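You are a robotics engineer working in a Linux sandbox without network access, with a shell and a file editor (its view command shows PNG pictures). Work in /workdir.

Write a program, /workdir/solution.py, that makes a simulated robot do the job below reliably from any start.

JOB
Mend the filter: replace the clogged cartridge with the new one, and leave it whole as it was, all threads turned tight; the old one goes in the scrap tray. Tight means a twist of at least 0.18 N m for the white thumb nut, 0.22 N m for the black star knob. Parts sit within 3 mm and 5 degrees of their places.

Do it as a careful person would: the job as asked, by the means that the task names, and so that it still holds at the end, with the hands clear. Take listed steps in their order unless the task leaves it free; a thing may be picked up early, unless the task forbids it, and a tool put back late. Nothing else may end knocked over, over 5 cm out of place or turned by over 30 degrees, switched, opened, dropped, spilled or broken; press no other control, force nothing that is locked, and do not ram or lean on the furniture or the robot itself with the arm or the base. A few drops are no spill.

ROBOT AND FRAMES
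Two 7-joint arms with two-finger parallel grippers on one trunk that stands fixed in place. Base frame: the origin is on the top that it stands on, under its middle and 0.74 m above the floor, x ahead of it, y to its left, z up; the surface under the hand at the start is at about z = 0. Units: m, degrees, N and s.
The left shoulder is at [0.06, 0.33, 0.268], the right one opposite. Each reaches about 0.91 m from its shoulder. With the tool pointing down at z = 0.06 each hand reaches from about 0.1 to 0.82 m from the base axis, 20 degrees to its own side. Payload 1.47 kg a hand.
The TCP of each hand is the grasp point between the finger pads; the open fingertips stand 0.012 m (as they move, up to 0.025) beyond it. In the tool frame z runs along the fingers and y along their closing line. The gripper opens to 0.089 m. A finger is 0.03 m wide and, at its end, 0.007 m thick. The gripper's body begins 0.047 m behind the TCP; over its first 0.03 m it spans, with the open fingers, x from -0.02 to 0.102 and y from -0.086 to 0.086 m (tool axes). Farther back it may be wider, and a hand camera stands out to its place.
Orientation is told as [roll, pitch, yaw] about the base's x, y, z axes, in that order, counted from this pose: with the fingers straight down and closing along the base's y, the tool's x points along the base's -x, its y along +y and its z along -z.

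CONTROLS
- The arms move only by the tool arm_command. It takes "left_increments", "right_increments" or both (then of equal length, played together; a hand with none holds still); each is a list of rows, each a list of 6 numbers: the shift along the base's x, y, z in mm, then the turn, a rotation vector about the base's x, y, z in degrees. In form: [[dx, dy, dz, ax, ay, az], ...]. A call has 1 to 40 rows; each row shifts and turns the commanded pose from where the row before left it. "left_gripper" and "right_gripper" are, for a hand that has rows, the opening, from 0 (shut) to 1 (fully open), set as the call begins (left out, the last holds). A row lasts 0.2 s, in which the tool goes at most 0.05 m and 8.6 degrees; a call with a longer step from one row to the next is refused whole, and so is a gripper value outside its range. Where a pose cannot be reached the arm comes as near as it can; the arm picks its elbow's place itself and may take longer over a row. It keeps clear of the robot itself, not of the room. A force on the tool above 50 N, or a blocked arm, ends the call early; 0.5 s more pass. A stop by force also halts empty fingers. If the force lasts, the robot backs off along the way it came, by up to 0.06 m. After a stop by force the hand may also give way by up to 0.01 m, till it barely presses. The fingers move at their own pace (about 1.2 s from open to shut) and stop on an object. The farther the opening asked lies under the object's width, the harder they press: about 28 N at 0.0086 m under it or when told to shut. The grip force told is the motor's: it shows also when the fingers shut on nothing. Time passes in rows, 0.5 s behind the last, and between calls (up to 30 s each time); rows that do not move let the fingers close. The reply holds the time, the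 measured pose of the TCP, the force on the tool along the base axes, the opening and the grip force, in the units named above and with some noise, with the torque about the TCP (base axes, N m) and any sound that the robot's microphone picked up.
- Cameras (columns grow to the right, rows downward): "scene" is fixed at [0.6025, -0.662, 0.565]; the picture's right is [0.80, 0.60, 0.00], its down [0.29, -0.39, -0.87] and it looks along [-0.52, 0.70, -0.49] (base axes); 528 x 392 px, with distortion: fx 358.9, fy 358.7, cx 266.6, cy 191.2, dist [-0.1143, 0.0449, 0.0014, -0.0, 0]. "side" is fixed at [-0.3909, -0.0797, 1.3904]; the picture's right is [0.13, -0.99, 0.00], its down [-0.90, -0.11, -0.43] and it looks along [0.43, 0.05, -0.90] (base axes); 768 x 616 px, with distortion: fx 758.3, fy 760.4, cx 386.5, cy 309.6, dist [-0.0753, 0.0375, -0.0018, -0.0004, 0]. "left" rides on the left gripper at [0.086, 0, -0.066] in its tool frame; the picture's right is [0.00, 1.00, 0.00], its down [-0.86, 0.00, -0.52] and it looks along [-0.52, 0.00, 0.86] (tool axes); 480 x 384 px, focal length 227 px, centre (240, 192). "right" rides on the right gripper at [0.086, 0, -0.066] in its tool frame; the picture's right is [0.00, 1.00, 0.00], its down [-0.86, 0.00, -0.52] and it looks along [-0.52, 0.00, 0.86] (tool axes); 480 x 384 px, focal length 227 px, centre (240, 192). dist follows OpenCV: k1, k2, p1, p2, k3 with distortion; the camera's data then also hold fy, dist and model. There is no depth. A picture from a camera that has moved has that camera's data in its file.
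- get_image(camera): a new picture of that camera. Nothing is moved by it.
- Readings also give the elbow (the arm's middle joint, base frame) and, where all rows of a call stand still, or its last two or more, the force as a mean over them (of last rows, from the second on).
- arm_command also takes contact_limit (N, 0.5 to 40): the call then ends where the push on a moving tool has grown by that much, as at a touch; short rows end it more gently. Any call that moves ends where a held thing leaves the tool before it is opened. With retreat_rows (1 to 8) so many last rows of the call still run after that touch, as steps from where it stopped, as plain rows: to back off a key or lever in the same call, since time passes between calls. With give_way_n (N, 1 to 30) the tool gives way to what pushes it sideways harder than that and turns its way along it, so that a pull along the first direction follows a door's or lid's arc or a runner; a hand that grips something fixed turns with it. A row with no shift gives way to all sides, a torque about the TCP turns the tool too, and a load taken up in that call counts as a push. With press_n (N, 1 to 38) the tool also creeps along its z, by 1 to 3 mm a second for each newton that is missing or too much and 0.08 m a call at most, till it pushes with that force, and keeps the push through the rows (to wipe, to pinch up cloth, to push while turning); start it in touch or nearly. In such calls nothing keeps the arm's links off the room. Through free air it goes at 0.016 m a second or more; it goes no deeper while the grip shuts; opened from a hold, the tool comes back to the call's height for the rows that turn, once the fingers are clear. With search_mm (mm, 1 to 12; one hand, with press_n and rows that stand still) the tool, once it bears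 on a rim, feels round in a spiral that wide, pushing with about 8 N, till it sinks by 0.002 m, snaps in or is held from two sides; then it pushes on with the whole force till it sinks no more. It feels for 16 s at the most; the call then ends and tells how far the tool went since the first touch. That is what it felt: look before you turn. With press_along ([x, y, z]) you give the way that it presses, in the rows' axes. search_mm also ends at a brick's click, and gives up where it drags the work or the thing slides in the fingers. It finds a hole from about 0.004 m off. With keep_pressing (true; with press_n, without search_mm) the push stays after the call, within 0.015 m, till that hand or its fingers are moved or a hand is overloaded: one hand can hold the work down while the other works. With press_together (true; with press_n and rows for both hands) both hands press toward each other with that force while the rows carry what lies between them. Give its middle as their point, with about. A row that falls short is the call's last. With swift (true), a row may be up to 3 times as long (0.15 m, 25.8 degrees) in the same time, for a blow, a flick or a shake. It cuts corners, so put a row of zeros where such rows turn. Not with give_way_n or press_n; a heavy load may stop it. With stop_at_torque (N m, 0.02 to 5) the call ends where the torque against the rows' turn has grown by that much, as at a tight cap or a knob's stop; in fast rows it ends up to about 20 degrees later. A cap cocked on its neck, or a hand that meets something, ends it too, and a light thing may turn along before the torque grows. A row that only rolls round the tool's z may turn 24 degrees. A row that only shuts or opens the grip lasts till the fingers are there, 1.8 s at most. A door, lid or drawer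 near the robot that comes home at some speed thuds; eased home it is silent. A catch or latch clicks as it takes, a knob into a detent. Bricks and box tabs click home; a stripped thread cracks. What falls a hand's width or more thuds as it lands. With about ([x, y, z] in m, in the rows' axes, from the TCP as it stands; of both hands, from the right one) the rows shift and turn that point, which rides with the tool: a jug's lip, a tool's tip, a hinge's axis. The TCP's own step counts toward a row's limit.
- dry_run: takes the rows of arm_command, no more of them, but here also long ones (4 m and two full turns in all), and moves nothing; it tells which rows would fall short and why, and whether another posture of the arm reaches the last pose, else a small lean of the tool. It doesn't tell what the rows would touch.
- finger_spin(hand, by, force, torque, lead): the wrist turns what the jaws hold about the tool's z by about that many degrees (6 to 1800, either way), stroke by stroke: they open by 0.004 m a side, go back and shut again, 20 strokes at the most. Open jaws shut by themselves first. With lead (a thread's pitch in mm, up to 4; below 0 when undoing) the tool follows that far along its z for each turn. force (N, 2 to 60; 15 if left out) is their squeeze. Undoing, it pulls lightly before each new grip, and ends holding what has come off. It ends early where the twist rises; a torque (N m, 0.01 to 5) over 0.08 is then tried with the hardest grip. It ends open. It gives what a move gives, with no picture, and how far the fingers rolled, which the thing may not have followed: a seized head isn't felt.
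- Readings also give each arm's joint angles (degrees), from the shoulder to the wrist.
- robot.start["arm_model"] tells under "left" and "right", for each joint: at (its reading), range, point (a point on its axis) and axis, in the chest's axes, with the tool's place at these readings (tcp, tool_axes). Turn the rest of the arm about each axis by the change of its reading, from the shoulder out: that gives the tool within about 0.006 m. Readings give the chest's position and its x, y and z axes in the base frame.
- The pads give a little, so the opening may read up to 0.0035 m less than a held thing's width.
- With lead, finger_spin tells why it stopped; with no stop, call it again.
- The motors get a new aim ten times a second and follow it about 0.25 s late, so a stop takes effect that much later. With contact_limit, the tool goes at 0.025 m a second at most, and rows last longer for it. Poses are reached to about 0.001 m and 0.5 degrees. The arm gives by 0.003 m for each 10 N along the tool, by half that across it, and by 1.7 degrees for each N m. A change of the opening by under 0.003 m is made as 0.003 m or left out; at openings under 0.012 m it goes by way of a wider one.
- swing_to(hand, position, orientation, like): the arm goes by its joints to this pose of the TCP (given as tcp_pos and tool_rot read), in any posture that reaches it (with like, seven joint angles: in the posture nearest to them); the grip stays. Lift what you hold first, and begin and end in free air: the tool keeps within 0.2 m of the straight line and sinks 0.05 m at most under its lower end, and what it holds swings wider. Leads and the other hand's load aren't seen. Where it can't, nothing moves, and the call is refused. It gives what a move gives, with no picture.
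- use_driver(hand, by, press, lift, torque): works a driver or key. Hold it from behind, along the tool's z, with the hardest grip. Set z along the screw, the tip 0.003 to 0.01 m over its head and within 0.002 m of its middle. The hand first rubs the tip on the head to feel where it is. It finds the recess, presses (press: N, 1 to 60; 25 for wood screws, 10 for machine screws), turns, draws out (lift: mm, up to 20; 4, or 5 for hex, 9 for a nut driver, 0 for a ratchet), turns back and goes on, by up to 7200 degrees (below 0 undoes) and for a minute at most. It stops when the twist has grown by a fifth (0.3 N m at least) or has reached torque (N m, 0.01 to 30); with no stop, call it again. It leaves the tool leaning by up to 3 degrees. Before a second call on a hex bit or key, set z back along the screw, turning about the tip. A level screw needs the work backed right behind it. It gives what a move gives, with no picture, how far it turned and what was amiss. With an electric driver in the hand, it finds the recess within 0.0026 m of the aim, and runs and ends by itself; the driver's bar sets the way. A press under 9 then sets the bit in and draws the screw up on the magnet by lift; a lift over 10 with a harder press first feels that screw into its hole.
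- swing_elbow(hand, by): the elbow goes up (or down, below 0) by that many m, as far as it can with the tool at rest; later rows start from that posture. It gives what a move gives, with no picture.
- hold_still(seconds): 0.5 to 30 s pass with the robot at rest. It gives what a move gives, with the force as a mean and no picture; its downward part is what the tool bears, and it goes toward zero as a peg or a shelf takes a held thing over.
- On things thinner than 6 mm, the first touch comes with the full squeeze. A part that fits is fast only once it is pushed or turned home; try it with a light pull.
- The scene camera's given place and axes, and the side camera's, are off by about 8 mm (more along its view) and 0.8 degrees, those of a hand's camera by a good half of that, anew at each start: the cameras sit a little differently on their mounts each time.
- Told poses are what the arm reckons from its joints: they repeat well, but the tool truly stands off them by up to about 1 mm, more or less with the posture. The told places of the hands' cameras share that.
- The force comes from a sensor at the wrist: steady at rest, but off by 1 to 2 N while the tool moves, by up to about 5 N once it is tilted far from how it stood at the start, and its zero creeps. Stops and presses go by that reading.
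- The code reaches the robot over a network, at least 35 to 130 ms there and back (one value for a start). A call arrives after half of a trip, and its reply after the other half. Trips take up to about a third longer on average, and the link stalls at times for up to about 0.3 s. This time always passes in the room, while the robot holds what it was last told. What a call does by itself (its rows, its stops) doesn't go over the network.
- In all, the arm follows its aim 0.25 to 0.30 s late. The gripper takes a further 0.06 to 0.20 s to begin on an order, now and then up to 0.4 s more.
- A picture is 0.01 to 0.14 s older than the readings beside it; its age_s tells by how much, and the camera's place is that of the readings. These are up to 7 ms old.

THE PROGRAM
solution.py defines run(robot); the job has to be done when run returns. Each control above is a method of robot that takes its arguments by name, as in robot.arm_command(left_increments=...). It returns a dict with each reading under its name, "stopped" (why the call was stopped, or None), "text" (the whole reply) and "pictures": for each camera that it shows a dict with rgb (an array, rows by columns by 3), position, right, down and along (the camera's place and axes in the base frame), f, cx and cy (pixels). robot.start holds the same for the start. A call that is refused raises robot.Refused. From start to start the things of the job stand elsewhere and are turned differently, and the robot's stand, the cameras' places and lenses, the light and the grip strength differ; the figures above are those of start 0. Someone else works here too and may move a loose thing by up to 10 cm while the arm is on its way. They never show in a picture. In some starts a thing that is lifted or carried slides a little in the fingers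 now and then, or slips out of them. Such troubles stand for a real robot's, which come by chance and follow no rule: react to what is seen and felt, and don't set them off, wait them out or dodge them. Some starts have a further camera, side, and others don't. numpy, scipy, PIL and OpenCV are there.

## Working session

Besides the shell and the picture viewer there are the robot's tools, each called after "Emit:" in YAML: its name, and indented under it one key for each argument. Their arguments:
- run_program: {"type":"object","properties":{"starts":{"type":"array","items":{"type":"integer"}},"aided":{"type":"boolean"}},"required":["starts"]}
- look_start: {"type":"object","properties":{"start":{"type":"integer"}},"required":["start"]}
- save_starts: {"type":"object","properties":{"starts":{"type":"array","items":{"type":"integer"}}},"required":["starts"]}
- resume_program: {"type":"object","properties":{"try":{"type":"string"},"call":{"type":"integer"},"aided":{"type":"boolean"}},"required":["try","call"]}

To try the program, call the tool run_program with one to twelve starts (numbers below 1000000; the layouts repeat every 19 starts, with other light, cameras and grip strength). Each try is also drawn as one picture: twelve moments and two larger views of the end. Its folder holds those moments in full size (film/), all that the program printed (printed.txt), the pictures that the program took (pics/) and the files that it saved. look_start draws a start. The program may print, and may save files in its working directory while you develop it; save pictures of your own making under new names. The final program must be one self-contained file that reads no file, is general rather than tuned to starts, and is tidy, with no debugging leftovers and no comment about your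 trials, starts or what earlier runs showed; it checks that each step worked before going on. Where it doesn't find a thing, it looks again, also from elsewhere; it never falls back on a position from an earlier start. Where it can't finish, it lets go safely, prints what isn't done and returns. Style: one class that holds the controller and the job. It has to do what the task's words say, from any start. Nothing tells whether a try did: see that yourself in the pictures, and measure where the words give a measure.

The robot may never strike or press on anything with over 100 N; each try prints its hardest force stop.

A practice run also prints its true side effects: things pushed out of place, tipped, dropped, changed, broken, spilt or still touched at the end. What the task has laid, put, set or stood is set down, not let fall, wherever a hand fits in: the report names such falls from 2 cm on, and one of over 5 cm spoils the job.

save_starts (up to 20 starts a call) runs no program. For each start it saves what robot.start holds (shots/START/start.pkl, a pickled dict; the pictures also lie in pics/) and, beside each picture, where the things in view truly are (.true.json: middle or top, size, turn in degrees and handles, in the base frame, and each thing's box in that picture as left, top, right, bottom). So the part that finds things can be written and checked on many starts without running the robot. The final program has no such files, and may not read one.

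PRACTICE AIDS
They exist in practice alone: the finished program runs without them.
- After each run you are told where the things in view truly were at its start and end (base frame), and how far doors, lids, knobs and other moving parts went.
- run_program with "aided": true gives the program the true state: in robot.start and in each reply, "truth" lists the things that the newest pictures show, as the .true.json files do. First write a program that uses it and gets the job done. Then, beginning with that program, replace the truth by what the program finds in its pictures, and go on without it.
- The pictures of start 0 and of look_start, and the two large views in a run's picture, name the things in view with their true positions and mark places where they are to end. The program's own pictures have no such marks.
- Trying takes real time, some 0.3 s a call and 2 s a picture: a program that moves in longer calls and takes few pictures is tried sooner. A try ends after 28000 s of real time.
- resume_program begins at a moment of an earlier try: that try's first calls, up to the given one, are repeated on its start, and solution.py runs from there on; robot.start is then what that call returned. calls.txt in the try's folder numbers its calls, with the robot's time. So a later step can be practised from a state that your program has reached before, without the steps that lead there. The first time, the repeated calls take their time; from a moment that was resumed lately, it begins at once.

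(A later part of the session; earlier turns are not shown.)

```bash
cd /workdir && wc -l dev/core.py && sed -n 1,420p dev/core.py
```

```text
1191 dev/core.py
"""Mend the wine filter: knob, bell and nut off, swap the cartridge, everything back on, tight."""
from collections import namedtuple

import cv2
import numpy as np
from scipy.ndimage import gaussian_filter1d
from scipy.spatial.transform import Rotation

HANDS = ("left", "right")
DOWN = np.diag([-1.0, 1.0, -1.0])  # the tool's axes at roll = pitch = yaw = 0
UP = np.array([0.0, 0.0, 1.0])
STILL = [0.0] * 6
CAMERA, CAMERA_AXIS = np.array([0.086, 0, -0.066]), np.array([-0.52, 0, 0.855])  # tool frame
FULL_OPENING = 0.0888
LEANS = np.arange(-66.0, 56, 11)  # of the tool, at which a part may be grasped and set down
PLAY = 0.026  # how much wider than a part the fingers open
ROD_TIP = 0.160
TRAVEL_HEIGHT = 0.2  # over all loose things, wherever they may have been put meanwhile
TRAY_FLOOR = 0.004
LEAFLET = (0.42, 0.15, 0.265)  # width, depth and height of its sloping board
TABLE = np.array([1.25, 0.85])
OVERHANG = (0.01, 0.08)  # how far the arms may reach beyond the table's ends and its side behind the leaflet
SHOULDERS = np.array([[0.06, 0.33, 0], [0.06, -0.33, 0]])
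REST = np.array([5.0, -15, 0, 58.5, 0, 136.5, -85])  # joint angles of an arm that stands up, out of the way
ATTEMPTS = 12
FAIR_FIT, GOOD_FIT, SURE_FIT = 0.22, 0.28, 0.36  # shares of an outline that a picture has to bear out

# seat: height of the foot on the filter; grip, width: height and width of the grasp on an upright
# part; lean: of the tool, so that the palm clears the rod; catch: how far over its seat a part meets
# its thread; handle, span: height and width of the grasp on a fallen part; tilts: how it can rest.
Part = namedtuple("Part", "radius height seat grip width lean catch torque handle span tilts")
Grasp = namedtuple("Grasp", "cost position axes handle width")
CARTRIDGE = Part(0.028, 0.060, 0.034, 0.044, 0.055, 33, 0.0, 0.0, 0.030, 0.055, (0, 90))
PARTS = {
    "knob": Part(0.019, 0.028, 0.147, 0.033, 0.037, 0, 0.006, 0.40, 0.021, 0.037, (0, 58, 90, 180)),
    "bell": Part(0.043, 0.113, 0.034, 0.120, 0.032, 0, 0.0, 0.0, 0.110, 0.032, (0, 90)),
    "nut": Part(0.020, 0.020, 0.094, 0.0325, 0.027, 0, 0.006, 0.32, 0.008, 0.039, (0, 110, 180)),
    "old cartridge": CARTRIDGE,
    "new cartridge": CARTRIDGE,
}

WOOD, DULL, WHITE, BLACK, BLUE, PINK, YELLOW, GLASS, ANY = range(9)
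# Cylinders (bottom, top, radius, colour) that make up each thing; flat ones are holes.
SHAPES = {
    "filter": [(0.0045, 0.0422, 0.05, BLUE), (0.0422, 0.0422, 0.045, BLUE)],
    "knob": [(0, 0.02, 0.011, BLACK), (0.0146, 0.0266, 0.0177, BLACK)],
    "bell": [(0, 0.008, 0.043, GLASS), (0.006, 0.085, 0.042, GLASS), (0.093, 0.113, 0.016, BLUE),
             (0.113, 0.113, 0.003, ANY)],
    "nut": [(0, 0.004, 0.02, WHITE), (0.002, 0.02, 0.014, WHITE), (0, 0, 0.005, ANY), (0.02, 0.02, 0.005, ANY)],
    **{name: [(0, 0.005, 0.028, caps), (0.003, 0.057, 0.027, pleats), (0.055, 0.06, 0.028, caps),
              (0, 0, 0.0142, ANY), (0.06, 0.06, 0.0142, ANY)]
       for name, caps, pleats in (("old cartridge", PINK, ANY), ("new cartridge", WHITE, DULL))},
}
# Level rings (radius, height, colour) by which a thing is first spotted: one list for each way it rests.
MARKS = {
    "filter": [[(0.047, 0.03, BLUE), (0.011, 0.135, BLUE), (0.011, 0.168, BLACK), (0.12, 0, WOOD)]],
    "tray": [[(0.025, 0.01, YELLOW), (0.055, 0.015, YELLOW), (0.1, 0.015, WOOD)]],
    "knob": [[(0.004, 0.016, BLACK), (0.011, 0.016, BLACK), (0.035, 0.016, WOOD)]],
    "bell": [[(0.004, z, BLUE), (0.011, z, BLUE)] for z in (0.103, 0.043)],
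    "nut": [[(0.009, 0.012, WHITE), (0.013, 0.01, WHITE), (0.034, 0.012, WOOD)]],
    "old cartridge": [[(0.01, 0.03, PINK), (0.021, 0.04, PINK)]],
    "new cartridge": [[(0.018, 0.03, DULL), (0.02, 0.05, WHITE), (0.05, 0.05, WOOD), (0.06, 0.01, WOOD)]],
}

# Balls (x, y, z, radius) that fill the hand behind its fingers, in the tool frame.
HAND_BALLS = [(0, 0, -0.075, 0.03), (0, 0.025, -0.1, 0.035), (0, -0.025, -0.1, 0.035),
              (0.084, 0, -0.068, 0.024), (0.06, 0, -0.11, 0.022), (0, 0, -0.14, 0.048),
              (0, 0, -0.18, 0.05), (0, 0, -0.225, 0.055), (0, 0, -0.27, 0.055)]
# Capsules (end, end, radius) of the robot's stand.
STAND = [((0, 0, 0), (0, 0, 0.02), 0.055), ((-0.09, 0, 0.072), (0.05, 0, 0.072), 0.032),
         ((-0.01, 0, 0.09), (-0.07, 0, 0.33), 0.03), ((-0.07, 0, 0.33), (-0.15, 0, 0.78), 0.08),
         ((0.06, 0.33, 0), (0.06, 0.33, 0.25), 0.055), ((0.06, -0.33, 0), (0.06, -0.33, 0.25), 0.055)]
# Upright cylinders (radius, height) around the things that the arm does not move.
BOUNDS = {"filter": [(0.085, 0.008), (0.075, 0.028), (0.05, 0.042), (0.006, ROD_TIP)], "tray": [(0.088, 0.03)]}
# Points of the table to look at when something is missing.
SWEEP = [(0.25, 0.15, 0), (0.25, -0.15, 0), (0.45, 0.3, 0), (0.3, -0.45, 0), (0.05, 0.1, 0), (0.5, 0, 0)]


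class FilterMender:
    def __init__(self, robot):
        self.robot = robot
        self.now = dict(robot.start)
        self.hand = "left"
        self.places = {}  # foot of each thing whose place is known
        self.spines = {name: UP for name in PARTS}  # axis of each part, from its foot to its top
        self.last_seen = {}
        self.leaflet = self.table = None  # x, y, yaw
        self.overview = []  # pictures of the whole table
        self.evidence = {hand: [] for hand in HANDS}  # equations for calibrate()
        self.mount_error = {hand: np.zeros(6) for hand in HANDS}
        self.held = None
        self.offset = self.spine = None  # foot and axis of the held part in the tool frame
        self.put_down = set()  # parts that last left the fingers as they should
        self.setbacks = 0
        self.failures = []  # hand, TCP and tool axes of poses that were tried in vain
        self.dice = np.random.default_rng(0)

    # ---------------------------------------------------------------- readings and plain moves

    def call(self, control, **arguments):
        try:
            reply = getattr(self.robot, control)(**arguments)
        except self.robot.Refused as refusal:
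            raise RuntimeError(f"{control} was refused: {refusal}") from refusal
        self.now.update(reply)
        if self.held and self.read("opening") < min(PARTS[self.held].width, PARTS[self.held].height) - 0.011:
            name, self.held = self.held, None
            self.last_seen[name] = self.tcp() * [1, 1, 0]
            raise RuntimeError(f"the {name} slipped out of the fingers")
        return reply

    def read(self, what, hand=None):
        return np.array(self.now[f"{hand or self.hand}_{what}"], float)

    def tcp(self, hand=None):
        return self.read("tcp_pos", hand)

    def axes(self, hand=None):
        return Rotation.from_euler("xyz", self.read("tool_rot", hand), degrees=True).as_matrix() @ DOWN

    @staticmethod
    def facing(yaw, lean=0):
        """Tool axes for a yaw (or many), with the camera's side lowered by lean."""
        angles = np.stack(np.broadcast_arrays(0.0, -lean, yaw), -1)
        return Rotation.from_euler("xyz", angles, degrees=True).as_matrix() @ DOWN

    @staticmethod
    def fingertip(opening):
        return 0.025 - 0.013 * (opening / FULL_OPENING) ** 3

    def rows(self, rows, **options):
        return self.call("arm_command", **{f"{self.hand}_increments": rows}, **options)["stopped"]

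    def follow(self, positions, axes, **options):
        """Go through tool poses at a gentle, even pace; tells why the move was stopped, if it was."""
        positions, axes = np.vstack([self.tcp(), positions]), np.concatenate([[self.axes()], axes])
        turns = Rotation.from_matrix(axes[1:] @ axes[:-1].transpose(0, 2, 1)).as_rotvec(degrees=True)
        rows = []
        for step in np.hstack([np.diff(positions, axis=0) * 1000, turns]):
            count = int(max(np.linalg.norm(step[:3]) / 20, np.linalg.norm(step[3:]) / 7)) + 1
            rows += [(step / count).tolist()] * count
        for first in range(0, len(rows), 40):
            stopped = self.rows(rows[first:first + 40], **options)
            if stopped:
                return stopped
        return None

    def move(self, position, axes=None, **options):
        return self.follow([position], [self.axes() if axes is None else axes], **options)

    def settle(self, position, axes):
        for _ in range(3):
            if np.linalg.norm(self.tcp() - position) > 0.0004:
                self.move(position, axes)

    def set_opening(self, opening):
        self.rows([STILL], **{f"{self.hand}_gripper": float(min(1.0, opening / FULL_OPENING))})

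    # ---------------------------------------------------------------- kinematics and clearance

    def forward(self, hand, joints):
        """TCP, tool axes, joint points and joint axes for each row of joint angles."""
        model, chest = self.robot.start["arm_model"][hand], np.array(self.robot.start["chest position"])
        joints = np.atleast_2d(joints)
        turn, shift = np.tile(np.eye(3), (len(joints), 1, 1)), np.zeros((len(joints), 3))
        points, axes = [], []
        for i in range(7):
            point, axis = np.array(model["point"][i]) + chest, np.array(model["axis"][i])
            points.append(turn @ point + shift)
            axes.append(turn @ axis)
            step = Rotation.from_rotvec(np.outer(joints[:, i] - model["at"][i], axis), degrees=True).as_matrix()
            shift = shift + np.einsum("nij,nj->ni", turn, point - step @ point)
            turn = turn @ step
        return (turn @ (model["tcp"] + chest) + shift, turn @ np.array(model["tool_axes"]).T,
                np.stack(points, 1), np.stack(axes, 1))

    def inverse(self, hand, positions, axes):
        """Elbow-up joint angles for tool poses, and the degrees left to the nearest joint limit."""
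        positions, axes = np.atleast_2d(positions), np.reshape(axes, (-1, 3, 3))
        side = 1 if hand == "right" else -1
        wrist = positions - 0.25 * axes[:, :, 2] - SHOULDERS[HANDS.index(hand)]
        bearing = np.degrees(np.arctan2(wrist[:, 1], wrist[:, 0]))
        yaw = np.degrees(np.arctan2(-axes[:, 0, 1], axes[:, 1, 1]))
        joints = np.tile([0.0, -10, 0, 120, 0, 70, 0], (len(wrist), 1))
        joints[:, 0], joints[:, 6] = side * bearing, side * (bearing - yaw) - 180
        for _ in range(25):
            tcp, reached, points, spins = self.forward(hand, joints)
            error = np.hstack([positions - tcp,
                               0.2 * Rotation.from_matrix(axes @ reached.transpose(0, 2, 1)).as_rotvec()])
            jacobian = np.concatenate([np.cross(spins, tcp[:, None] - points), 0.2 * spins], 2)
            jacobian[:, 2] = 0
            gram = jacobian.transpose(0, 2, 1) @ jacobian + 1e-5 * np.eye(6)
            step = (jacobian @ np.linalg.solve(gram, error[..., None]))[..., 0]
            joints += np.degrees(step) * np.minimum(1, 0.4 / (np.abs(step).max(1, keepdims=True) + 1e-9))
        joints[:, 6] = (joints[:, 6] + 180) % 360 - 180
        low, high = np.array([[-150, -70, -90, 10, -100, 12, -175], [150, 100, 90, 181, 100, 170, 175]])
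        room = np.minimum(joints - low, high - joints).min(1)
        return joints, np.where(np.linalg.norm(error, axis=1) < 3e-4, room, -90)

    def balls(self, hand, joints, opening, load=()):
        """Centres and radii of balls that fill the fingers, the load, the hand and the arm."""
        tcp, axes, points, _ = self.forward(hand, joints)
        fingers = [(0, side * (opening / 2 + out), z, radius) for side in (-1, 1)
                   for out, z, radius in ((0.002, 0.004, 0.014), (0.008, -0.026, 0.018), (0.018, -0.06, 0.024))]
        tool = np.array(fingers + list(load) + HAND_BALLS)
        shoulder, elbow, wrist = points[:, 1], points[:, 3], points[:, 5]
        arm = [wrist + (elbow - wrist) * t for t in (0, 0.25, 0.5, 0.75, 1)]
        arm += [shoulder + (elbow - shoulder) * t for t in (0.5, 0)]
        centres = np.concatenate([tcp[:, None] + tool[:, :3] @ axes.transpose(0, 2, 1), np.stack(arm, 1)], 1)
        return centres, np.r_[tool[:, 3], 0.08, 0.08, 0.08, 0.09, 0.10, 0.10, 0.10]

    @staticmethod
    def local(pose, points):
        """Points as seen from a pose (x, y, yaw)."""
        return (points - pose * [1, 1, 0]) @ Rotation.from_euler("z", pose[2], degrees=True).as_matrix()

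    @staticmethod
    def placed(poses, points):
        """Points that are given as seen from a pose, for each of many poses."""
        turns = Rotation.from_euler("z", poses[:, 2:], degrees=True).as_matrix()
        return (poses * [1, 1, 0])[:, None] + points @ turns.transpose(0, 2, 1)

    def within_table(self, points):
        return (TABLE / 2 - np.abs(self.local(self.table, points)[..., :2])).min(-1)

    def gap_to_room(self, points):
        """Only the side of the table that the leaflet faces, where people work, is taken to be open.

        Until the table has been seen, the arms keep close to their shoulders and to the middle ahead of them.
        """
        if self.table is None:
            corners, sides = np.vstack([SHOULDERS, SHOULDERS / 2 + [0.33, 0, 0]]), self.ring(1.0, 16).T
            return ((corners @ sides).max(0) + 0.21 - points @ sides).min(-1)
        x, y, _ = np.moveaxis(self.local(self.table, points), -1, 0)
        return (TABLE / 2 + OVERHANG - np.stack([np.abs(x), y], -1)).min(-1)

    def gap_to_things(self, points, skip=None):
        """Distance of points from the stand and from all on the table, but for what stands at skip."""
        gap = np.full(points.shape[:-1], 1.0)
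        for a, b, radius in STAND:
            line = np.subtract(b, a)
            along = np.clip((points - a) @ line / (line @ line), 0, 1)
            gap = np.minimum(gap, np.linalg.norm(points - a - along[..., None] * line, axis=-1) - radius)
        for name, foot in self.places.items():
            if skip is None or np.linalg.norm(foot[:2] - skip[:2]) > (0.06 if name == "tray" else 0.015):
                spine = self.spines.get(name, UP)
                along = (points - foot) @ spine
                out = np.linalg.norm(points - foot - along[..., None] * spine, axis=-1)
                for radius, height in BOUNDS.get(name) or [PARTS[name][:2]]:
                    beyond = np.maximum(along - height, -along)
                    gap = np.minimum(gap, np.hypot((out - radius).clip(0), beyond.clip(0)))
        if self.leaflet is not None:
            width, depth, height = LEAFLET
            x, y, z = np.moveaxis(self.local(self.leaflet, points), -1, 0)
            face = (z * depth - (y + depth / 2) * height) / np.hypot(depth, height)
            profile = np.max([face, z - height, np.abs(y - 0.022) - depth / 2 - 0.022], 0)
            gap = np.minimum(gap, np.hypot(profile.clip(0), (np.abs(x) - width / 2).clip(0)))
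        return gap

    def clearance(self, hand, joints, opening, load=(), skip=None):
        """Least gap of the arm to things, and to the robot itself and the room beyond the table."""
        centres, radii = self.balls(hand, joints, opening, load)
        things = self.gap_to_things(centres[:, :-2], skip) - radii[:-2]
        table = (centres[..., 2] - radii)[:, 6 + len(load):]
        other = HANDS[1 - HANDS.index(hand)]
        posture = REST if other == self.hand else self.read("joint angles", other)
        others, other_radii = self.balls(other, posture, FULL_OPENING)
        apart = np.linalg.norm(centres[:, :, None] - others[0], axis=-1) - radii[:, None] - other_radii - 0.035
        own = np.linalg.norm(centres[:, :-7, None] - centres[:, None, -2:], axis=-1) - radii[:-7, None] - radii[-2:]
        room = self.gap_to_room(centres) - radii
        return np.minimum(things.min(1), table.min(1)), np.hstack([apart.min(2), own.min(2), room]).min(1)

    def load(self):
        if not self.held:
            return []
        part = PARTS[self.held]
        return [(*(self.offset + self.spine * part.height * share), part.radius * 1.15) for share in (0.2, 0.6)]

    # ---------------------------------------------------------------- planning

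    def least_gap(self):
        """The balls are generous, so after setbacks they may overlap a thing a little."""
        return max(0.003 - 0.003 * self.setbacks, -0.015)

    def rate(self, hand, positions, axes, opening, rise=0.0, skip=None):
        """Cost of tool poses and of a lift from them: infinite where out of reach or blocked."""
        lifts = np.linspace(0, np.maximum(rise, TRAVEL_HEIGHT - positions[:, 2]), 3)
        joints, room = self.inverse(hand, (positions + lifts[..., None] * UP).reshape(-1, 3), np.tile(axes, (3, 1, 1)))
        gap, apart = self.clearance(hand, joints, opening, skip=skip)
        cost = ((0.05 - gap).clip(0) / 0.01 + (0.003 - gap).clip(0) / 0.001 + ((0.06 - apart).clip(0) / 0.02) ** 2
                + (20 - room).clip(0) / 8 + np.abs(joints[:, [4, 6]]) @ [1 / 100, 1 / 150])
        cost = np.where((room > 2) & (gap > self.least_gap()) & (apart > 0.003), cost, np.inf).reshape(3, -1).max(0)
        for failed_hand, position, failed_axes in self.failures:
            near = np.linalg.norm((positions - position)[:, :2], axis=1) < 0.06
            cost += (failed_hand == hand) * near * (2 + 6 * (axes[:, :, 0] @ failed_axes[:, 0]).clip(0) ** 4)
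        return cost

    def best_yaw(self, hand, name, foot, offset=None, lean=None, rise=0.08):
        """Cost and tool axes of the best way to hold a part with its foot at a place."""
        part = PARTS[name]
        axes = self.facing(np.arange(-180.0, 180, 10), part.lean if lean is None else lean)
        positions = foot - axes @ (self.usual_offset(part) if offset is None else offset)
        cost = self.rate(hand, positions, axes, part.span + PLAY, rise, foot)
        return cost.min(), axes[cost.argmin()]

    @staticmethod
    def usual_offset(part):
        lean = np.radians(part.lean)
        return np.array([part.grip * np.sin(lean), 0, part.grip * np.cos(lean) + 0.008 * (part.lean > 0)])

    @staticmethod
    def extent(name, cosine):
        """How far a part reaches from its foot in a direction that has this cosine with its axis."""
        sine = np.sqrt(np.clip(1 - np.square(cosine), 0, 1))
        return np.max([z * cosine + radius * sine for *ends, radius, _ in SHAPES[name] for z in ends], 0)

    def resting(self, name, point, spine):
        """Foot and axis of a part over a point of the table, in the way of resting that is nearest to spine."""
        tilt = min(np.radians(PARTS[name].tilts), key=lambda tilt: abs(np.arccos(np.clip(spine[2], -1, 1)) - tilt))
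        bearing = np.arctan2(spine[1], spine[0])
        spine = np.array([np.sin(tilt) * np.cos(bearing), np.sin(tilt) * np.sin(bearing), np.cos(tilt)])
        return np.r_[point[:2], self.extent(name, -spine[2])], spine

    def righting(self, name, spines, handle):
        """Cost of setting a part down at each of LEANS, if its axis lies along spines in the tool frame.

        It is least where the part comes to stand, and more where it has to be taken up once again.
        """
        tilts = np.array(PARTS[name].tilts)
        off = np.abs(np.degrees(np.arccos((spines @ self.facing(0.0, LEANS)[:, 2].T).clip(-1, 1)))[..., None] - tilts)
        steady = np.where(tilts, 10, 0.55 * np.degrees(np.arctan2(SHAPES[name][0][2], PARTS[name].height / 2)))
        cost = (off / 8 + (off - steady).clip(0) + np.where(tilts, 10 + tilts / 7, 0)).min(-1)
        return np.where((LEANS < 35) | (handle > 0.1), cost + (np.abs(LEANS) - 45).clip(0) / 6, np.inf)

    def best_grasp(self, hand, name, foot, spine):
        """The best way to grasp a part as it rests: as usual, leaning out of a corner, or so that it can be stood up."""
        part, grasps = PARTS[name], []
        if spine[2] > 0.999:
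            cost, axes = self.best_yaw(hand, name, foot, rise=self.rise(foot))
            grasps.append(Grasp(cost, foot - axes @ self.usual_offset(part), axes, part.handle, part.width))
            if cost < 12 or self.from_rod(foot) < 0.008:
                return grasps[0]
            ways = [(part.grip - 0.015, part.width, np.arange(0, 360, 30), 8)]
        else:
            ways = [(part.handle, part.span, np.arange(0, 360, 30 if spine[2] < -0.9 else 180), 0),
                    (part.height / 2, 2 * part.radius, [0, 180], 3), (part.height / 2, part.height, [90, 270], 6)]
        for handle, width, turns, extra in ways:
            if width < FULL_OPENING - 0.01:
                rolls = [0, -10, 10] if abs(spine[2]) > 0.9 else [0, -25, 25, -50, 50]
                turn, lean, roll = (values.ravel() for values in np.meshgrid(turns, LEANS, rolls))
                axes = self.facing(np.degrees(np.arctan2(spine[1], spine[0])) + turn, lean)
                axes = Rotation.from_rotvec(np.outer(roll, spine), degrees=True).as_matrix() @ axes
                opening, tip = min(max(width, part.span) + PLAY, FULL_OPENING), self.fingertip(width)
                positions = foot + spine * handle - axes[:, :, 2] * (tip - 0.009)
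                lowest = positions[:, 2] + tip * axes[:, 2, 2] - np.abs(axes[:, 2, :2]) @ [0.015, opening / 2 + 0.007]
                raised = (0.003 - lowest).clip(0)
                positions[:, 2] += raised
                cost = self.rate(hand, positions, axes, opening, 0.08, foot) + np.abs(roll) / 25 + extra
                cost += self.righting(name, spine @ axes, handle).min(1) + raised / 0.002
                palm = ((foot - positions) * axes[:, :, 2]).sum(1) - self.extent(name, -axes[:, :, 2] @ spine)
                cost[(palm < -0.04) | (raised > 0.008)] = np.inf
                best = cost.argmin()
                grasps.append(Grasp(cost[best], positions[best], axes[best], handle, width))
        return min(grasps, key=lambda grasp: grasp.cost)

    def routes(self, position, axes):
        """Ways to a pose as lists of joint postures: straight or over a height, then with one or two detours."""
        here, begin = self.tcp(), self.read("joint angles")
        heights = [TRAVEL_HEIGHT, 0.26, 0.32, 0.4, 0.5, 0.0]
        if np.linalg.norm((position - here)[:2]) < 0.03 and np.trace(axes @ self.axes().T) > 2.8:
            heights.insert(0, 0.0)
        ends = []
        for height in heights:
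            stops = [[*point[:2], max(point[2], height)] for point in (here, position)] + [position]
            joints, room = self.inverse(self.hand, stops, [self.axes(), axes, axes])
            if room[int(here[2] > height - 0.01):].min() >= 0:
                ends.append(([begin, joints[0]][:1 + (here[2] < height - 0.01)],
                             list(joints[1 + (position[2] > height - 0.01):])))
                yield ends[-1][0] + ends[-1][1]
        points = self.dice.uniform([-0.25, -0.4, 0.3], [0.4, 0.4, 0.6], (400, 3)) + SHOULDERS[HANDS.index(self.hand)]
        joints, room = self.inverse(self.hand, points, self.facing(self.dice.uniform(-180, 180, len(points))))
        joints = joints[(room > 5) & (np.minimum(*self.clearance(self.hand, joints, FULL_OPENING, self.load())) > 0.03)]
        for count in range(400 if ends and len(joints) else 0):
            first, last = ends[count % len(ends)]
            detour = joints[self.dice.integers(len(joints), size=1 + count // 200)]
            detour[:, 6] = (first[-1][6] + last[0][6]) / 2
            yield first + list(detour) + last

    def plan(self, position, axes):
        """The first route that keeps well clear of everything, or else the one that keeps clearest."""
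        lowest, best, best_gap = min(self.tcp()[2], position[2]) - 0.015, None, self.least_gap() - 0.008
        for count, stops in enumerate(self.routes(position, axes)):
            route = stops[:1]
            for goal in stops[1:]:
                hops = int(np.max(np.abs(goal - route[-1]) / [50, 40, 60, 50, 60, 60, 120])) + 1
                route += list(np.linspace(route[-1], goal, hops + 1)[1:])
            path = np.concatenate([np.linspace(a, b, 14) for a, b in zip(route, route[1:])])
            gap, apart = self.clearance(self.hand, path, float(self.read("opening")), self.load())
            if self.forward(self.hand, path)[0][:, 2].min() > lowest and apart.min() > min(0, apart[0]) - 0.005:
                gap = np.minimum(gap, apart)
                if gap.min() >= min(0.03, gap[0], gap[-1]) - 0.003:
                    return route
                if gap.min() > best_gap + 0.003:
                    best, best_gap = route, gap.min()
            if count > 5 and best_gap > 0.015 - count * 1e-4:
                break
        if best is None:
            raise RuntimeError("there is no free way for the arm")
        return best

    def creep(self, route):
        """Follow joint postures slowly, by rows."""
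        path = [np.linspace(a, b, int(np.abs(b - a).max() / 6) + 2)[1:] for a, b in zip(route, route[1:])]
        return self.follow(*self.forward(self.hand, np.concatenate(path))[:2])

    def swing(self, joints, position, axes):
        angles = Rotation.from_matrix(axes @ DOWN).as_euler("xyz", degrees=True)
        try:
            return self.call("swing_to", hand=self.hand, position=position.tolist(), orientation=angles.tolist(),
                             like=joints.tolist())["stopped"]
```

```bash
cd /workdir && sed -n 420,820p dev/core.py
```

```text
                             like=joints.tolist())["stopped"]
        except RuntimeError:
            return self.creep([self.read("joint angles"), joints])

    def travel(self, position, axes):
        """Swing the empty hand to a pose; with a part in the fingers, go the same way slowly."""
        position = np.asarray(position)
        self.failures.append((self.hand, position, axes))
        route = self.plan(position, axes)
        if self.held:
            stopped = self.creep(route) or self.move(position, axes)
        else:
            positions, turns = self.forward(self.hand, route)[:2]
            positions[-1], turns[-1], stopped = position, axes, None
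            for stop in zip(route[1:], positions[1:], turns[1:]):
                stopped = stopped or self.swing(*stop)
        if stopped or np.linalg.norm(self.tcp() - position) > 0.01:
            raise RuntimeError(f"the arm did not get there: {stopped}")
        self.failures.pop()

    def rest(self):
        position, axes, *_ = self.forward(self.hand, REST)
        self.travel(position[0], axes[0])

    def use(self, hand):
        if hand != self.hand:
            self.rest()
            self.hand = hand
            self.calibrate()

    def free_spot(self, hand, name, offset, spine):
        """Cost, foot and tool axes to set a part down, as upright as can be, on bare table near the filter."""
        part, middle = PARTS[name], self.places["filter"]
        grid = np.mgrid[-0.3:0.301:0.025, -0.3:0.301:0.025, 0:1].reshape(3, -1).T + middle
        away = np.linalg.norm(grid - middle, axis=1)
        gap = np.min([self.gap_to_things(grid + z * UP) for z in (0.0, part.height)], 0) - part.radius
        cost = away / 0.05 + (0.09 - gap).clip(0) / 0.012 + (0.2 - self.within_table(grid)).clip(0) / 0.04
        for other in ("new cartridge", "tray"):
            if other in self.places:
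                cost += (0.2 - np.linalg.norm(grid - self.places[other], axis=1)).clip(0) / 0.02
        rings = grid[:, None] + np.vstack([self.ring(part.radius / 2), self.ring(part.radius + 0.03, 12)])
        bare = np.max([self.share([view], rings, WOOD) for view in self.overview], 0) > 0.7
        cost[(gap < 0.035) | (away > 0.3) | ~bare] = np.inf
        leaning, usual = self.righting(name, spine, -offset @ spine), self.is_usual(name, spine)
        best = (np.inf, None, None)
        for i in np.argsort(cost)[:120:1 if usual else 5]:
            for k in np.argsort(leaning)[:1 if usual else 4]:
                if cost[i] + leaning[k] + 2 < best[0]:
                    foot = grid[i] + self.extent(name, -self.facing(0.0, LEANS[k])[2] @ spine) * UP
                    effort, axes = self.best_yaw(hand, name, foot, offset, LEANS[k], 0.14)
                    effort += cost[i] + leaning[k]
                    if effort < best[0] and not usual:
                        effort += self.best_grasp(hand, name, *self.resting(name, foot, axes @ spine)).cost
                    best = min(best, (effort, foot, axes), key=lambda choice: choice[0])
        return best

    # ---------------------------------------------------------------- pictures

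    @staticmethod
    def ramp(values, zero, one):
        return np.clip((values - zero) / (one - zero), 0, 1)

    def look(self, camera=None):
        camera = camera or self.hand
        return self.develop(self.call("get_image", camera=camera)["pictures"][camera], camera)

    def look_from_afar(self):
        return [self.look(camera) for camera in self.robot.start["pictures"] if camera not in HANDS]

    @staticmethod
    def wood_tone(tones):
        """Warmth, greenness and brightness of the table: the warmest of a picture's common tones."""
        lit = np.abs(tones[:, 2] - 4.5) < 0.9
        counts, edges = np.histogram(tones[:, 0], np.arange(0.1, 0.9, 0.02),
                                     weights=lit * np.exp(-((tones[:, 1] - 0.08) / 0.05) ** 2))
        wood = [edges[(gaussian_filter1d(counts, 2, mode="constant") * np.exp(10 * edges[1:])).argmax()], 0.08, 0]
        for _ in range(4):
            weights = lit * np.exp(-(((tones - wood) * [1, 3, 0] / 0.07) ** 2).sum(1)) + 1e-9
            wood = weights @ tones / weights.sum()
        return wood.astype(np.float32)

    def develop(self, picture, camera):
        """Add maps of colours, judged against the table's wood, and of what the fingers leave in sight."""
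        mix = np.array([[1, 0, -1], [-0.5, 1, -0.5], [0.3, 0.5, 0.2]], np.float32)
        rgb = cv2.GaussianBlur(picture["rgb"].astype(np.float32), (0, 0), 0.7) + 4
        tones = np.log(rgb) @ mix.T
        warm, green, bright = np.moveaxis(tones - self.wood_tone(tones[::3, ::3].reshape(-1, 3)), -1, 0)
        ramp = self.ramp
        grey = ramp(warm, -0.06, -0.18) * ramp(warm, -0.75, -0.55) * ramp(abs(green + 0.04), 0.18, 0.1)
        colours = {
            WOOD: ramp(abs(warm), 0.19, 0.11) * ramp(abs(green), 0.07, 0.04) * ramp(bright, -1.6, -1.1),
            DULL: ramp(warm, -0.03, -0.12) * ramp(warm, -0.75, -0.55) * ramp(abs(green + 0.04), 0.18, 0.1),
            WHITE: grey * ramp(bright, -1.4, -0.7),
            BLACK: np.maximum(grey * ramp(bright, 0.2, -0.4), ramp(bright, -1.2, -1.7) * ramp(warm, -0.9, -0.65)),
            BLUE: ramp(warm, -0.45, -0.7),
            PINK: ramp(green, -0.12, -0.24),
            YELLOW: ramp(warm, 0.2, 0.5) * ramp(green, 0.03, 0.15),
            GLASS: ramp(warm, -0.03, -0.12),
            ANY: np.ones_like(warm),
        }
        light = cv2.GaussianBlur(rgb[..., 1], (0, 0), 12)[..., None] + 10
        view = dict(picture, camera=camera, colours=np.dstack([colours[i] for i in range(ANY + 1)]),
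                    shades=rgb @ mix.T * np.float32([1.5, 2, 1]) / light, seen=np.zeros(warm.shape, np.uint8),
                    told=(np.array(picture["position"]), np.array([picture[k] for k in ("right", "down", "along")])))
        view["seen"][1:-1, 1:-1] = 1
        if camera in HANDS:
            opening = self.read("opening", camera)
            tip = self.fingertip(opening) + 0.002
            profile = ((-0.003, tip), (0.011, tip), (0.034, -0.035), (0.04, -0.06), (-0.003, -0.05))
            bodies = [np.array([(x, side * (opening / 2 + out), z) for x in (-0.02, 0.02) for out, z in profile])
                      for side in (-1, 1)]
            if self.held:
                part = PARTS[self.held]
                rim = self.offset + self.ring(part.radius + 0.004) @ self.axes(camera)
                bodies.append(np.vstack([rim, rim + self.spine * part.height]))
            for body in bodies:
                self.hide(view, self.tcp(camera) + body @ self.axes(camera).T)
            view["seen"][-24:] = 0
        return view

    def hide(self, view, corners):
        cv2.fillConvexPoly(view["seen"], cv2.convexHull(self.project(view, corners).astype(np.int32)), 0)

    def hide_fixtures(self, view):
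        """Leave the leaflet and the filter out of a picture: they have the colours of the parts."""
        board = np.array([(x, y, z) for x in (-0.53, 0.53) for y, z in ((-0.56, 0), (0.5, 1.03), (0.8, 0))]) * LEAFLET
        self.hide(view, self.placed(self.leaflet[None], board)[0])
        self.hide(view, np.vstack([self.on_rod(height) + self.ring(0.053, 16) for height in (0, 0.045)]))

    def eye(self, view):
        """Place and axes of a picture's camera, corrected for how it sits on its mount."""
        position, frame = view["told"]
        error = self.mount_error.get(view["camera"], np.zeros(6))
        return position + error[:3] @ frame, Rotation.from_rotvec(error[3:]).as_matrix().T @ frame

    def project(self, view, points):
        position, frame = self.eye(view)
        local = (points - position) @ frame.T
        flat = local[..., :2] / local[..., 2:].clip(1e-3)
        if "dist" in view:
            square = (flat ** 2).sum(-1, keepdims=True).clip(0, 4)
            flat = flat * (1 + square * (view["dist"][0] + square * view["dist"][1]))
        return (flat * view["f"] + [view["cx"] - 0.5, view["cy"] - 0.5]).clip(-3000, 3000).astype(np.float32)

    @staticmethod
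    def sample(view, pixels, colour):
        """How well pixels show a colour, and whether they are in sight."""
        height, width = view["seen"].shape
        columns, rows = np.moveaxis(np.rint(pixels).clip(0, [width - 1, height - 1]).astype(int), -1, 0)
        return view["colours"][rows, columns, colour], view["seen"][rows, columns]

    @staticmethod
    def contrast(view, inner, outer):
        inside, outside = (cv2.remap(view["shades"], pixels, None, cv2.INTER_LINEAR) for pixels in (inner, outer))
        step = np.linalg.norm(inside - outside, axis=-1)
        return step / (step + 0.3)

    def share(self, views, points, colour):
        """How well the pictures show a colour at each group of points; little where few see it."""
        hit, total = np.zeros(len(points)), 0.3 * points.shape[-2]
        for view in views:
            fits, seen = self.sample(view, self.project(view, points), colour)
            hit, total = hit + (fits * seen).sum(-1), total + seen.sum(-1)
        return hit / total

    @staticmethod
    def ring(radius, count=8):
        angles = np.arange(count) * 2 * np.pi / count
        return radius * np.c_[np.cos(angles), np.sin(angles), 0 * angles]

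    def spots(self, views, name, around, reach):
        """The likeliest points for a thing, with how well its marks show there, the best first."""
        step = max(0.004, reach / 70)
        grid = np.mgrid[-reach:reach:step, -reach:reach:step, 0:1].reshape(3, -1).T + [*around[:2], 0]
        points, scores = [], []
        for marks in MARKS[name]:
            shares = [self.share(views, grid[:, None] + self.ring(radius) + z * UP, colour) + 0.05
                      for radius, z, colour in marks]
            points.append(grid + marks[0][1] * UP)
            taken = self.gap_to_things(points[-1], self.places.get(name)) < 0.003
            weights = np.where(taken, 0.6, 1) * np.where(self.within_table(grid) > -0.01, 1, 0.1)
            scores.append(np.prod(shares, 0) ** (1 / len(marks)) * weights)
        points, scores, found = np.vstack(points), np.concatenate(scores), []
        for _ in range(3):
            best = scores.argmax()
            near = np.linalg.norm(points - points[best], axis=1) < 0.05
            weight = (scores * near - 0.85 * scores[best]).clip(0)
            found.append((weight @ points / weight.sum(), scores[best]))
            scores = np.where(near, 1e-3, scores)
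        return found

    def outline(self, shape, eye):
        """Points, outward normals, lengths and colours of the edges that a shape shows to an eye at (x, 0, z)."""
        edges = []
        for bottom, top, radius, colour in shape:
            rim = self.ring(radius, int(radius * 900) + 14)
            pieces = [(rim + z * UP, np.cross(UP, rim) * 2 * np.pi / len(rim)) for z in {bottom, top}]
            if eye[0] > radius and top > bottom:
                count = int((top - bottom) * 250) + 1
                heights = np.outer(bottom + (np.arange(count) + 0.5) / count * (top - bottom), UP)
                for angle in np.arccos(radius / eye[0]) * np.array([-1, 1]):
                    pieces.append((heights + [radius * np.cos(angle), radius * np.sin(angle), 0],
                                   np.tile(UP * (top - bottom) / count, (count, 1))))
            points, steps = map(np.concatenate, zip(*pieces))
            rays = (eye - points) / np.linalg.norm(eye - points, axis=1, keepdims=True)
            normals = np.cross(steps, rays)
            lengths = np.linalg.norm(normals, axis=1) + 1e-9
            normals *= (np.sign(((points - UP * (bottom + top) / 2) * normals).sum(1)) / lengths)[:, None]
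            depths = np.geomspace(0.001, 0.1, 14)
            if colour == BLACK:  # black on black shows no edge
                depths = np.r_[depths, -depths]
            x, y, z = np.moveaxis(points[:, None] + rays[:, None] * depths[:, None], -1, 0)
            hidden = np.any([(z > low) & (z < high) & (np.hypot(x, y) < r - 1e-4) for low, high, r, kind in shape
                             if kind != GLASS or colour == GLASS], (0, 2))
            lengths *= 0.25 if colour == GLASS else 1
            edges.append([values[~hidden] for values in (points, normals, lengths, np.full(len(points), colour))])
        return [np.concatenate(values) for values in zip(*edges)]

    def agreement(self, views, name, feet, spines, blur):
        """For poses close to the first: the length of outline that the pictures bear out, and its share."""
        hit, total = np.zeros(len(feet)), 0
        for view in views:
            sight = self.eye(view)[0] - feet
            high = (sight * spines).sum(1, keepdims=True)
            away = np.linalg.norm(sight - high * spines, axis=1, keepdims=True)
            out = (sight - high * spines) / away
            frames = np.stack([out, np.cross(spines, out), spines], 1)
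            points, normals, lengths, colours = self.outline(SHAPES[name], np.array([away[0, 0], 0, high[0, 0]]))
            pixel = np.linalg.norm(sight[0] - spines[0] * SHAPES[name][-1][1]) / view["f"]
            width = max(blur, pixel)
            within, inner, outer = (self.project(view, feet[:, None] + (points + normals * step) @ frames)
                                    for step in (-width - 3 * pixel, -width, width))
            fits, seen = self.sample(view, within, colours)
            weights = seen[0] * self.sample(view, outer[0], ANY)[1] * lengths / pixel
            hit += (self.contrast(view, inner, outer) * (0.25 + 0.75 * fits)) @ weights
            total += weights.sum()
        return hit - 0.15 * total, hit / (total + 20)

    def fit(self, views, name, foot, spine=UP, spread=(0.004, 0.004, 0), rounds=10, tipping=0.0):
        """Fit a thing's outline to the pictures by drawing ever closer guesses: score, quality, foot, spine.

        The thing is shifted by about spread, turned about the vertical, and tipped by about tipping (radians).
        """
        reach = SHAPES[name][-1][1] - 0.01
        mean = np.r_[foot + spine * reach, 0, 0, 0]
        scatter = np.diag(np.r_[spread, tipping, tipping, max(spread) * 30] ** 2)
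        for turn in range(rounds):
            guesses = self.dice.multivariate_normal(mean, scatter, 120)
            guesses[0] = mean
            spines = Rotation.from_rotvec(guesses[:, 3:]).apply(spine)
            feet = guesses[:, :3] - spines * reach
            blur = np.clip(0.6 * max(spread) * 0.75 ** turn, 0.0015 * (name == "knob"), 0.004)  # a star is not round
            score, quality = self.agreement(views, name, feet, spines, blur)
            best = np.argsort(-score)[:12]
            steps = guesses[best] - mean
            scatter = 0.25 * scatter + 0.75 * steps.T @ steps / len(best)
            mean = guesses[best].mean(0)
        spine = Rotation.from_rotvec(mean[3:]).apply(spine)
        return score[best].mean(), quality[best].mean(), mean[:3] - spine * reach, spine

    @staticmethod
    def border(count):
        """Points along the four sides of the square from -1 to 1."""
        steps, ones = np.linspace(-0.85, 0.85, count), np.ones(count)
        return np.c_[np.r_[steps, steps, ones, -ones], np.r_[-ones, ones, steps, steps]]

    def leaflet_scores(self, poses, margin):
        """How well the overview shows the rim of the leaflet's board at poses (x, y, yaw)."""
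        width, depth, height = LEAFLET
        sides, border = np.array([[width, 0, 0], [0, depth, height]]), self.border(6)
        inside, outside, print_area = (
            self.placed(poses, border * (0.5 + grow / np.linalg.norm(sides, axis=1)) @ sides + height / 2 * UP)
            for grow in (-margin, margin, -0.04))
        normals = self.placed(poses * [0, 0, 1], np.cross(*sides)[None])[:, 0]
        hit, total = 1, 4
        for view in self.overview:
            inner, outer = self.project(view, inside), self.project(view, outside)
            (white, seen), (wood, seen_too) = self.sample(view, inner, WHITE), self.sample(view, outer, WOOD)
            edge = white * np.maximum(wood, self.contrast(view, inner, outer) * (border[:, 1] > -1))
            seen = seen * seen_too * (((view["position"] - inside[:, 0]) * normals).sum(1, keepdims=True) > 0.01)
            hit = hit + (seen * edge).reshape(-1, 4, 6).sum(-1)
            total = total + seen.reshape(-1, 4, 6).sum(-1)
        return (hit / total).prod(1) ** 0.25 * (1 - self.share(self.overview, print_area, WOOD)) ** 3

    def table_scores(self, poses, margin):
        """How well the overview shows the table's edges at poses (x, y, yaw); the robot stands within them."""
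        inside, outside = (self.placed(poses, np.c_[self.border(12) * (TABLE / 2 + grow), np.zeros(48)])
                           for grow in (-margin, margin))
        hit = 0
        for view in self.overview:
            (wood, seen), (beyond, seen_too) = (self.sample(view, self.project(view, points), WOOD)
                                                for points in (inside, outside))
            hit = hit + wood * (1 - beyond) * seen * seen_too
        carries = [(np.abs(self.local(pose, SHOULDERS)[:, :2]) < TABLE / 2 - 0.03).all() for pose in poses]
        return np.sqrt(hit.reshape(-1, 4, 12).mean(2)).sum(1) * carries

    @staticmethod
    def best_pose(scores, grid, turn):
        """Narrow a grid of poses down to the one with the best score; turn is degrees for each metre of shift."""
        poses, steps = grid.reshape(3, -1).T, np.mgrid[-1:2, -1:2, -1:2].reshape(3, -1).T * [1, 1, turn]
        for margin in (0.035, 0.022, 0.014, 0.008):
            found = scores(poses, max(margin, 0.016))
            best = poses[np.argsort(-found)[:60]]
            poses = (best[:, None] + steps * 0.45 * margin).reshape(-1, 3)
        return best[0], found.max()

    # ---------------------------------------------------------------- finding things

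    def best_view(self, hand, point, distance, lean, earlier=()):
        """Cost, TCP and tool axes for a clear look at a point, from another side than earlier pictures."""
        axes = self.facing(np.arange(-180.0, 180, 15), lean)
        positions = point - axes @ (CAMERA + distance * CAMERA_AXIS)
        cost = self.rate(hand, positions, axes, FULL_OPENING)
        sight = point - np.linspace(0.04, distance, 12)[:, None, None] * (axes @ CAMERA_AXIS)
        cost += (0.03 - self.gap_to_things(sight, np.asarray(point)).min(0)).clip(0) / 0.004
        for view in earlier:
            cost += 8 * (axes[:, :, 1] @ view["told"][1][0]).clip(0) ** 2
        best = cost.argmin()
        return cost[best], positions[best], axes[best]

    def look_at(self, point, distance, leans):
        """Pictures of a point from as many sides as there are leans, as far as the hand gets there."""
        views = []
        if self.read("opening") < FULL_OPENING - 0.003:
            self.set_opening(FULL_OPENING)
        for lean in leans:
            for farther, steeper in ((1.0, 0), (1.25, 10), (1.6, 25)):
                cost, position, axes = self.best_view(self.hand, point, distance * farther,
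                                                      max(lean - steeper, min(lean, 0)), views)
                if cost < 20:
                    self.travel(position, axes)
                    views.append(self.look())
                    break
        return views

    def use_nearer_hand(self, point, distance):
        self.use(min(HANDS, key=lambda hand: self.best_view(hand, point, distance, 0)[0] + 5 * (hand != self.hand)))

    def calibrate(self, equation=None):
        """Least squares for the error of the camera's mount and the rod's place as this arm reckons it."""
        equations = self.evidence[self.hand]
        if equation is not None:
            equations.append(equation)
        if equations:
            weights = 1 / np.r_[[0.004] * 3, [np.radians(0.45)] * 3, 0.05, 0.05]
            prior = np.c_[np.diag(weights), weights * np.r_[np.zeros(6), self.places["filter"][:2]]]
            system = np.vstack([prior, *equations])
            solution = np.linalg.lstsq(system[:, :-1], system[:, -1], rcond=None)[0]
            self.mount_error[self.hand] = solution[:6]
            shift = np.r_[solution[6:], 0] - self.places["filter"]
            for name in [*self.on_filter(), "filter"]:
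                self.places[name] = self.places[name] + shift

    def sight(self, view, name, spread):
        """Learn from a picture of the filter's base or of a part at a known place; tells whether it shows."""
        _, quality, foot, _ = self.fit([view], name, self.places[name], spread=[spread] * 3, rounds=14)
        if quality < (FAIR_FIT if name == "filter" else GOOD_FIT):
            return False
        reach = (SHAPES[name][-1][1] - 0.01) * UP
        (position, frame), (told_position, told_frame) = self.eye(view), view["told"]
        seen = frame @ (foot + reach - position)
        along = np.outer(seen, seen) / (seen @ seen)
        weights = ((np.eye(3) - along) / 0.0006 + along / 0.006) * min(1, quality / 0.5) ** 2
        on_rod = self.is_on_rod(name)
        known = told_frame @ (self.places[name] * (UP if on_rod else 1) + reach - told_position) - seen
        self.calibrate(weights @ np.c_[np.eye(3), np.cross(np.eye(3), seen).T, -told_frame[:, :2] * on_rod, known])
        return True

    def get_bearings(self):
        """Look at the filter from three sides, to learn where this hand's camera sits and the rod stands."""
        top = [name for name in self.on_filter()[-1:] if name != "nut"]
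        views = self.look_at(self.on_rod(0.12), 0.24, (0, -10, 5))
        for spread in (0.008, 0.003):
            self.evidence[self.hand], seen = [], 0
            for view in views:
                seen += any([self.sight(view, name, spread) for name in top + ["filter"]])
        if seen < 2:
            self.evidence[self.hand], self.mount_error[self.hand] = [], np.zeros(6)
        return seen >= 2

    def survey(self):
        """Find the leaflet, the filter, the tray and the new cartridge."""
        self.overview = self.look_from_afar() + [self.look(hand) for hand in HANDS]
        for count, point in enumerate(SWEEP):
            self.use("left" if point[1] > 0 else "right")
            self.overview += self.look_at(np.array(point), 0.55, (-25, -20))
            if count == 0:
                continue
            self.table, _ = self.best_pose(self.table_scores, np.mgrid[-0.1:0.55:0.04, -0.36:0.37:0.04, 0:180:5], 110)
            self.leaflet, sure = self.best_pose(self.leaflet_scores,
                                                np.mgrid[-0.35:0.72:0.04, -0.56:0.57:0.04, -180:180:10], 220)
            self.table[2] += 180 * (np.cos(np.radians(self.table[2] - self.leaflet[2])) < 0)
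            self.places, found = {}, {}
            for name in ("tray", "filter", "new cartridge"):
                spot, found[name] = self.spots(self.overview, name, (0.22, 0), 0.5)[0]
                self.places[name] = spot * [1, 1, 0]
            self.places.update({name: self.on_rod(part.seat) for name, part in PARTS.items() if name not in found})
            if found["tray"] > 0.6 and found["filter"] > 0.3 and (sure > 0.5 or count >= 3):
                self.use(self.better_hand("old cartridge", "tray", 0))
                if self.get_bearings():
                    return
```

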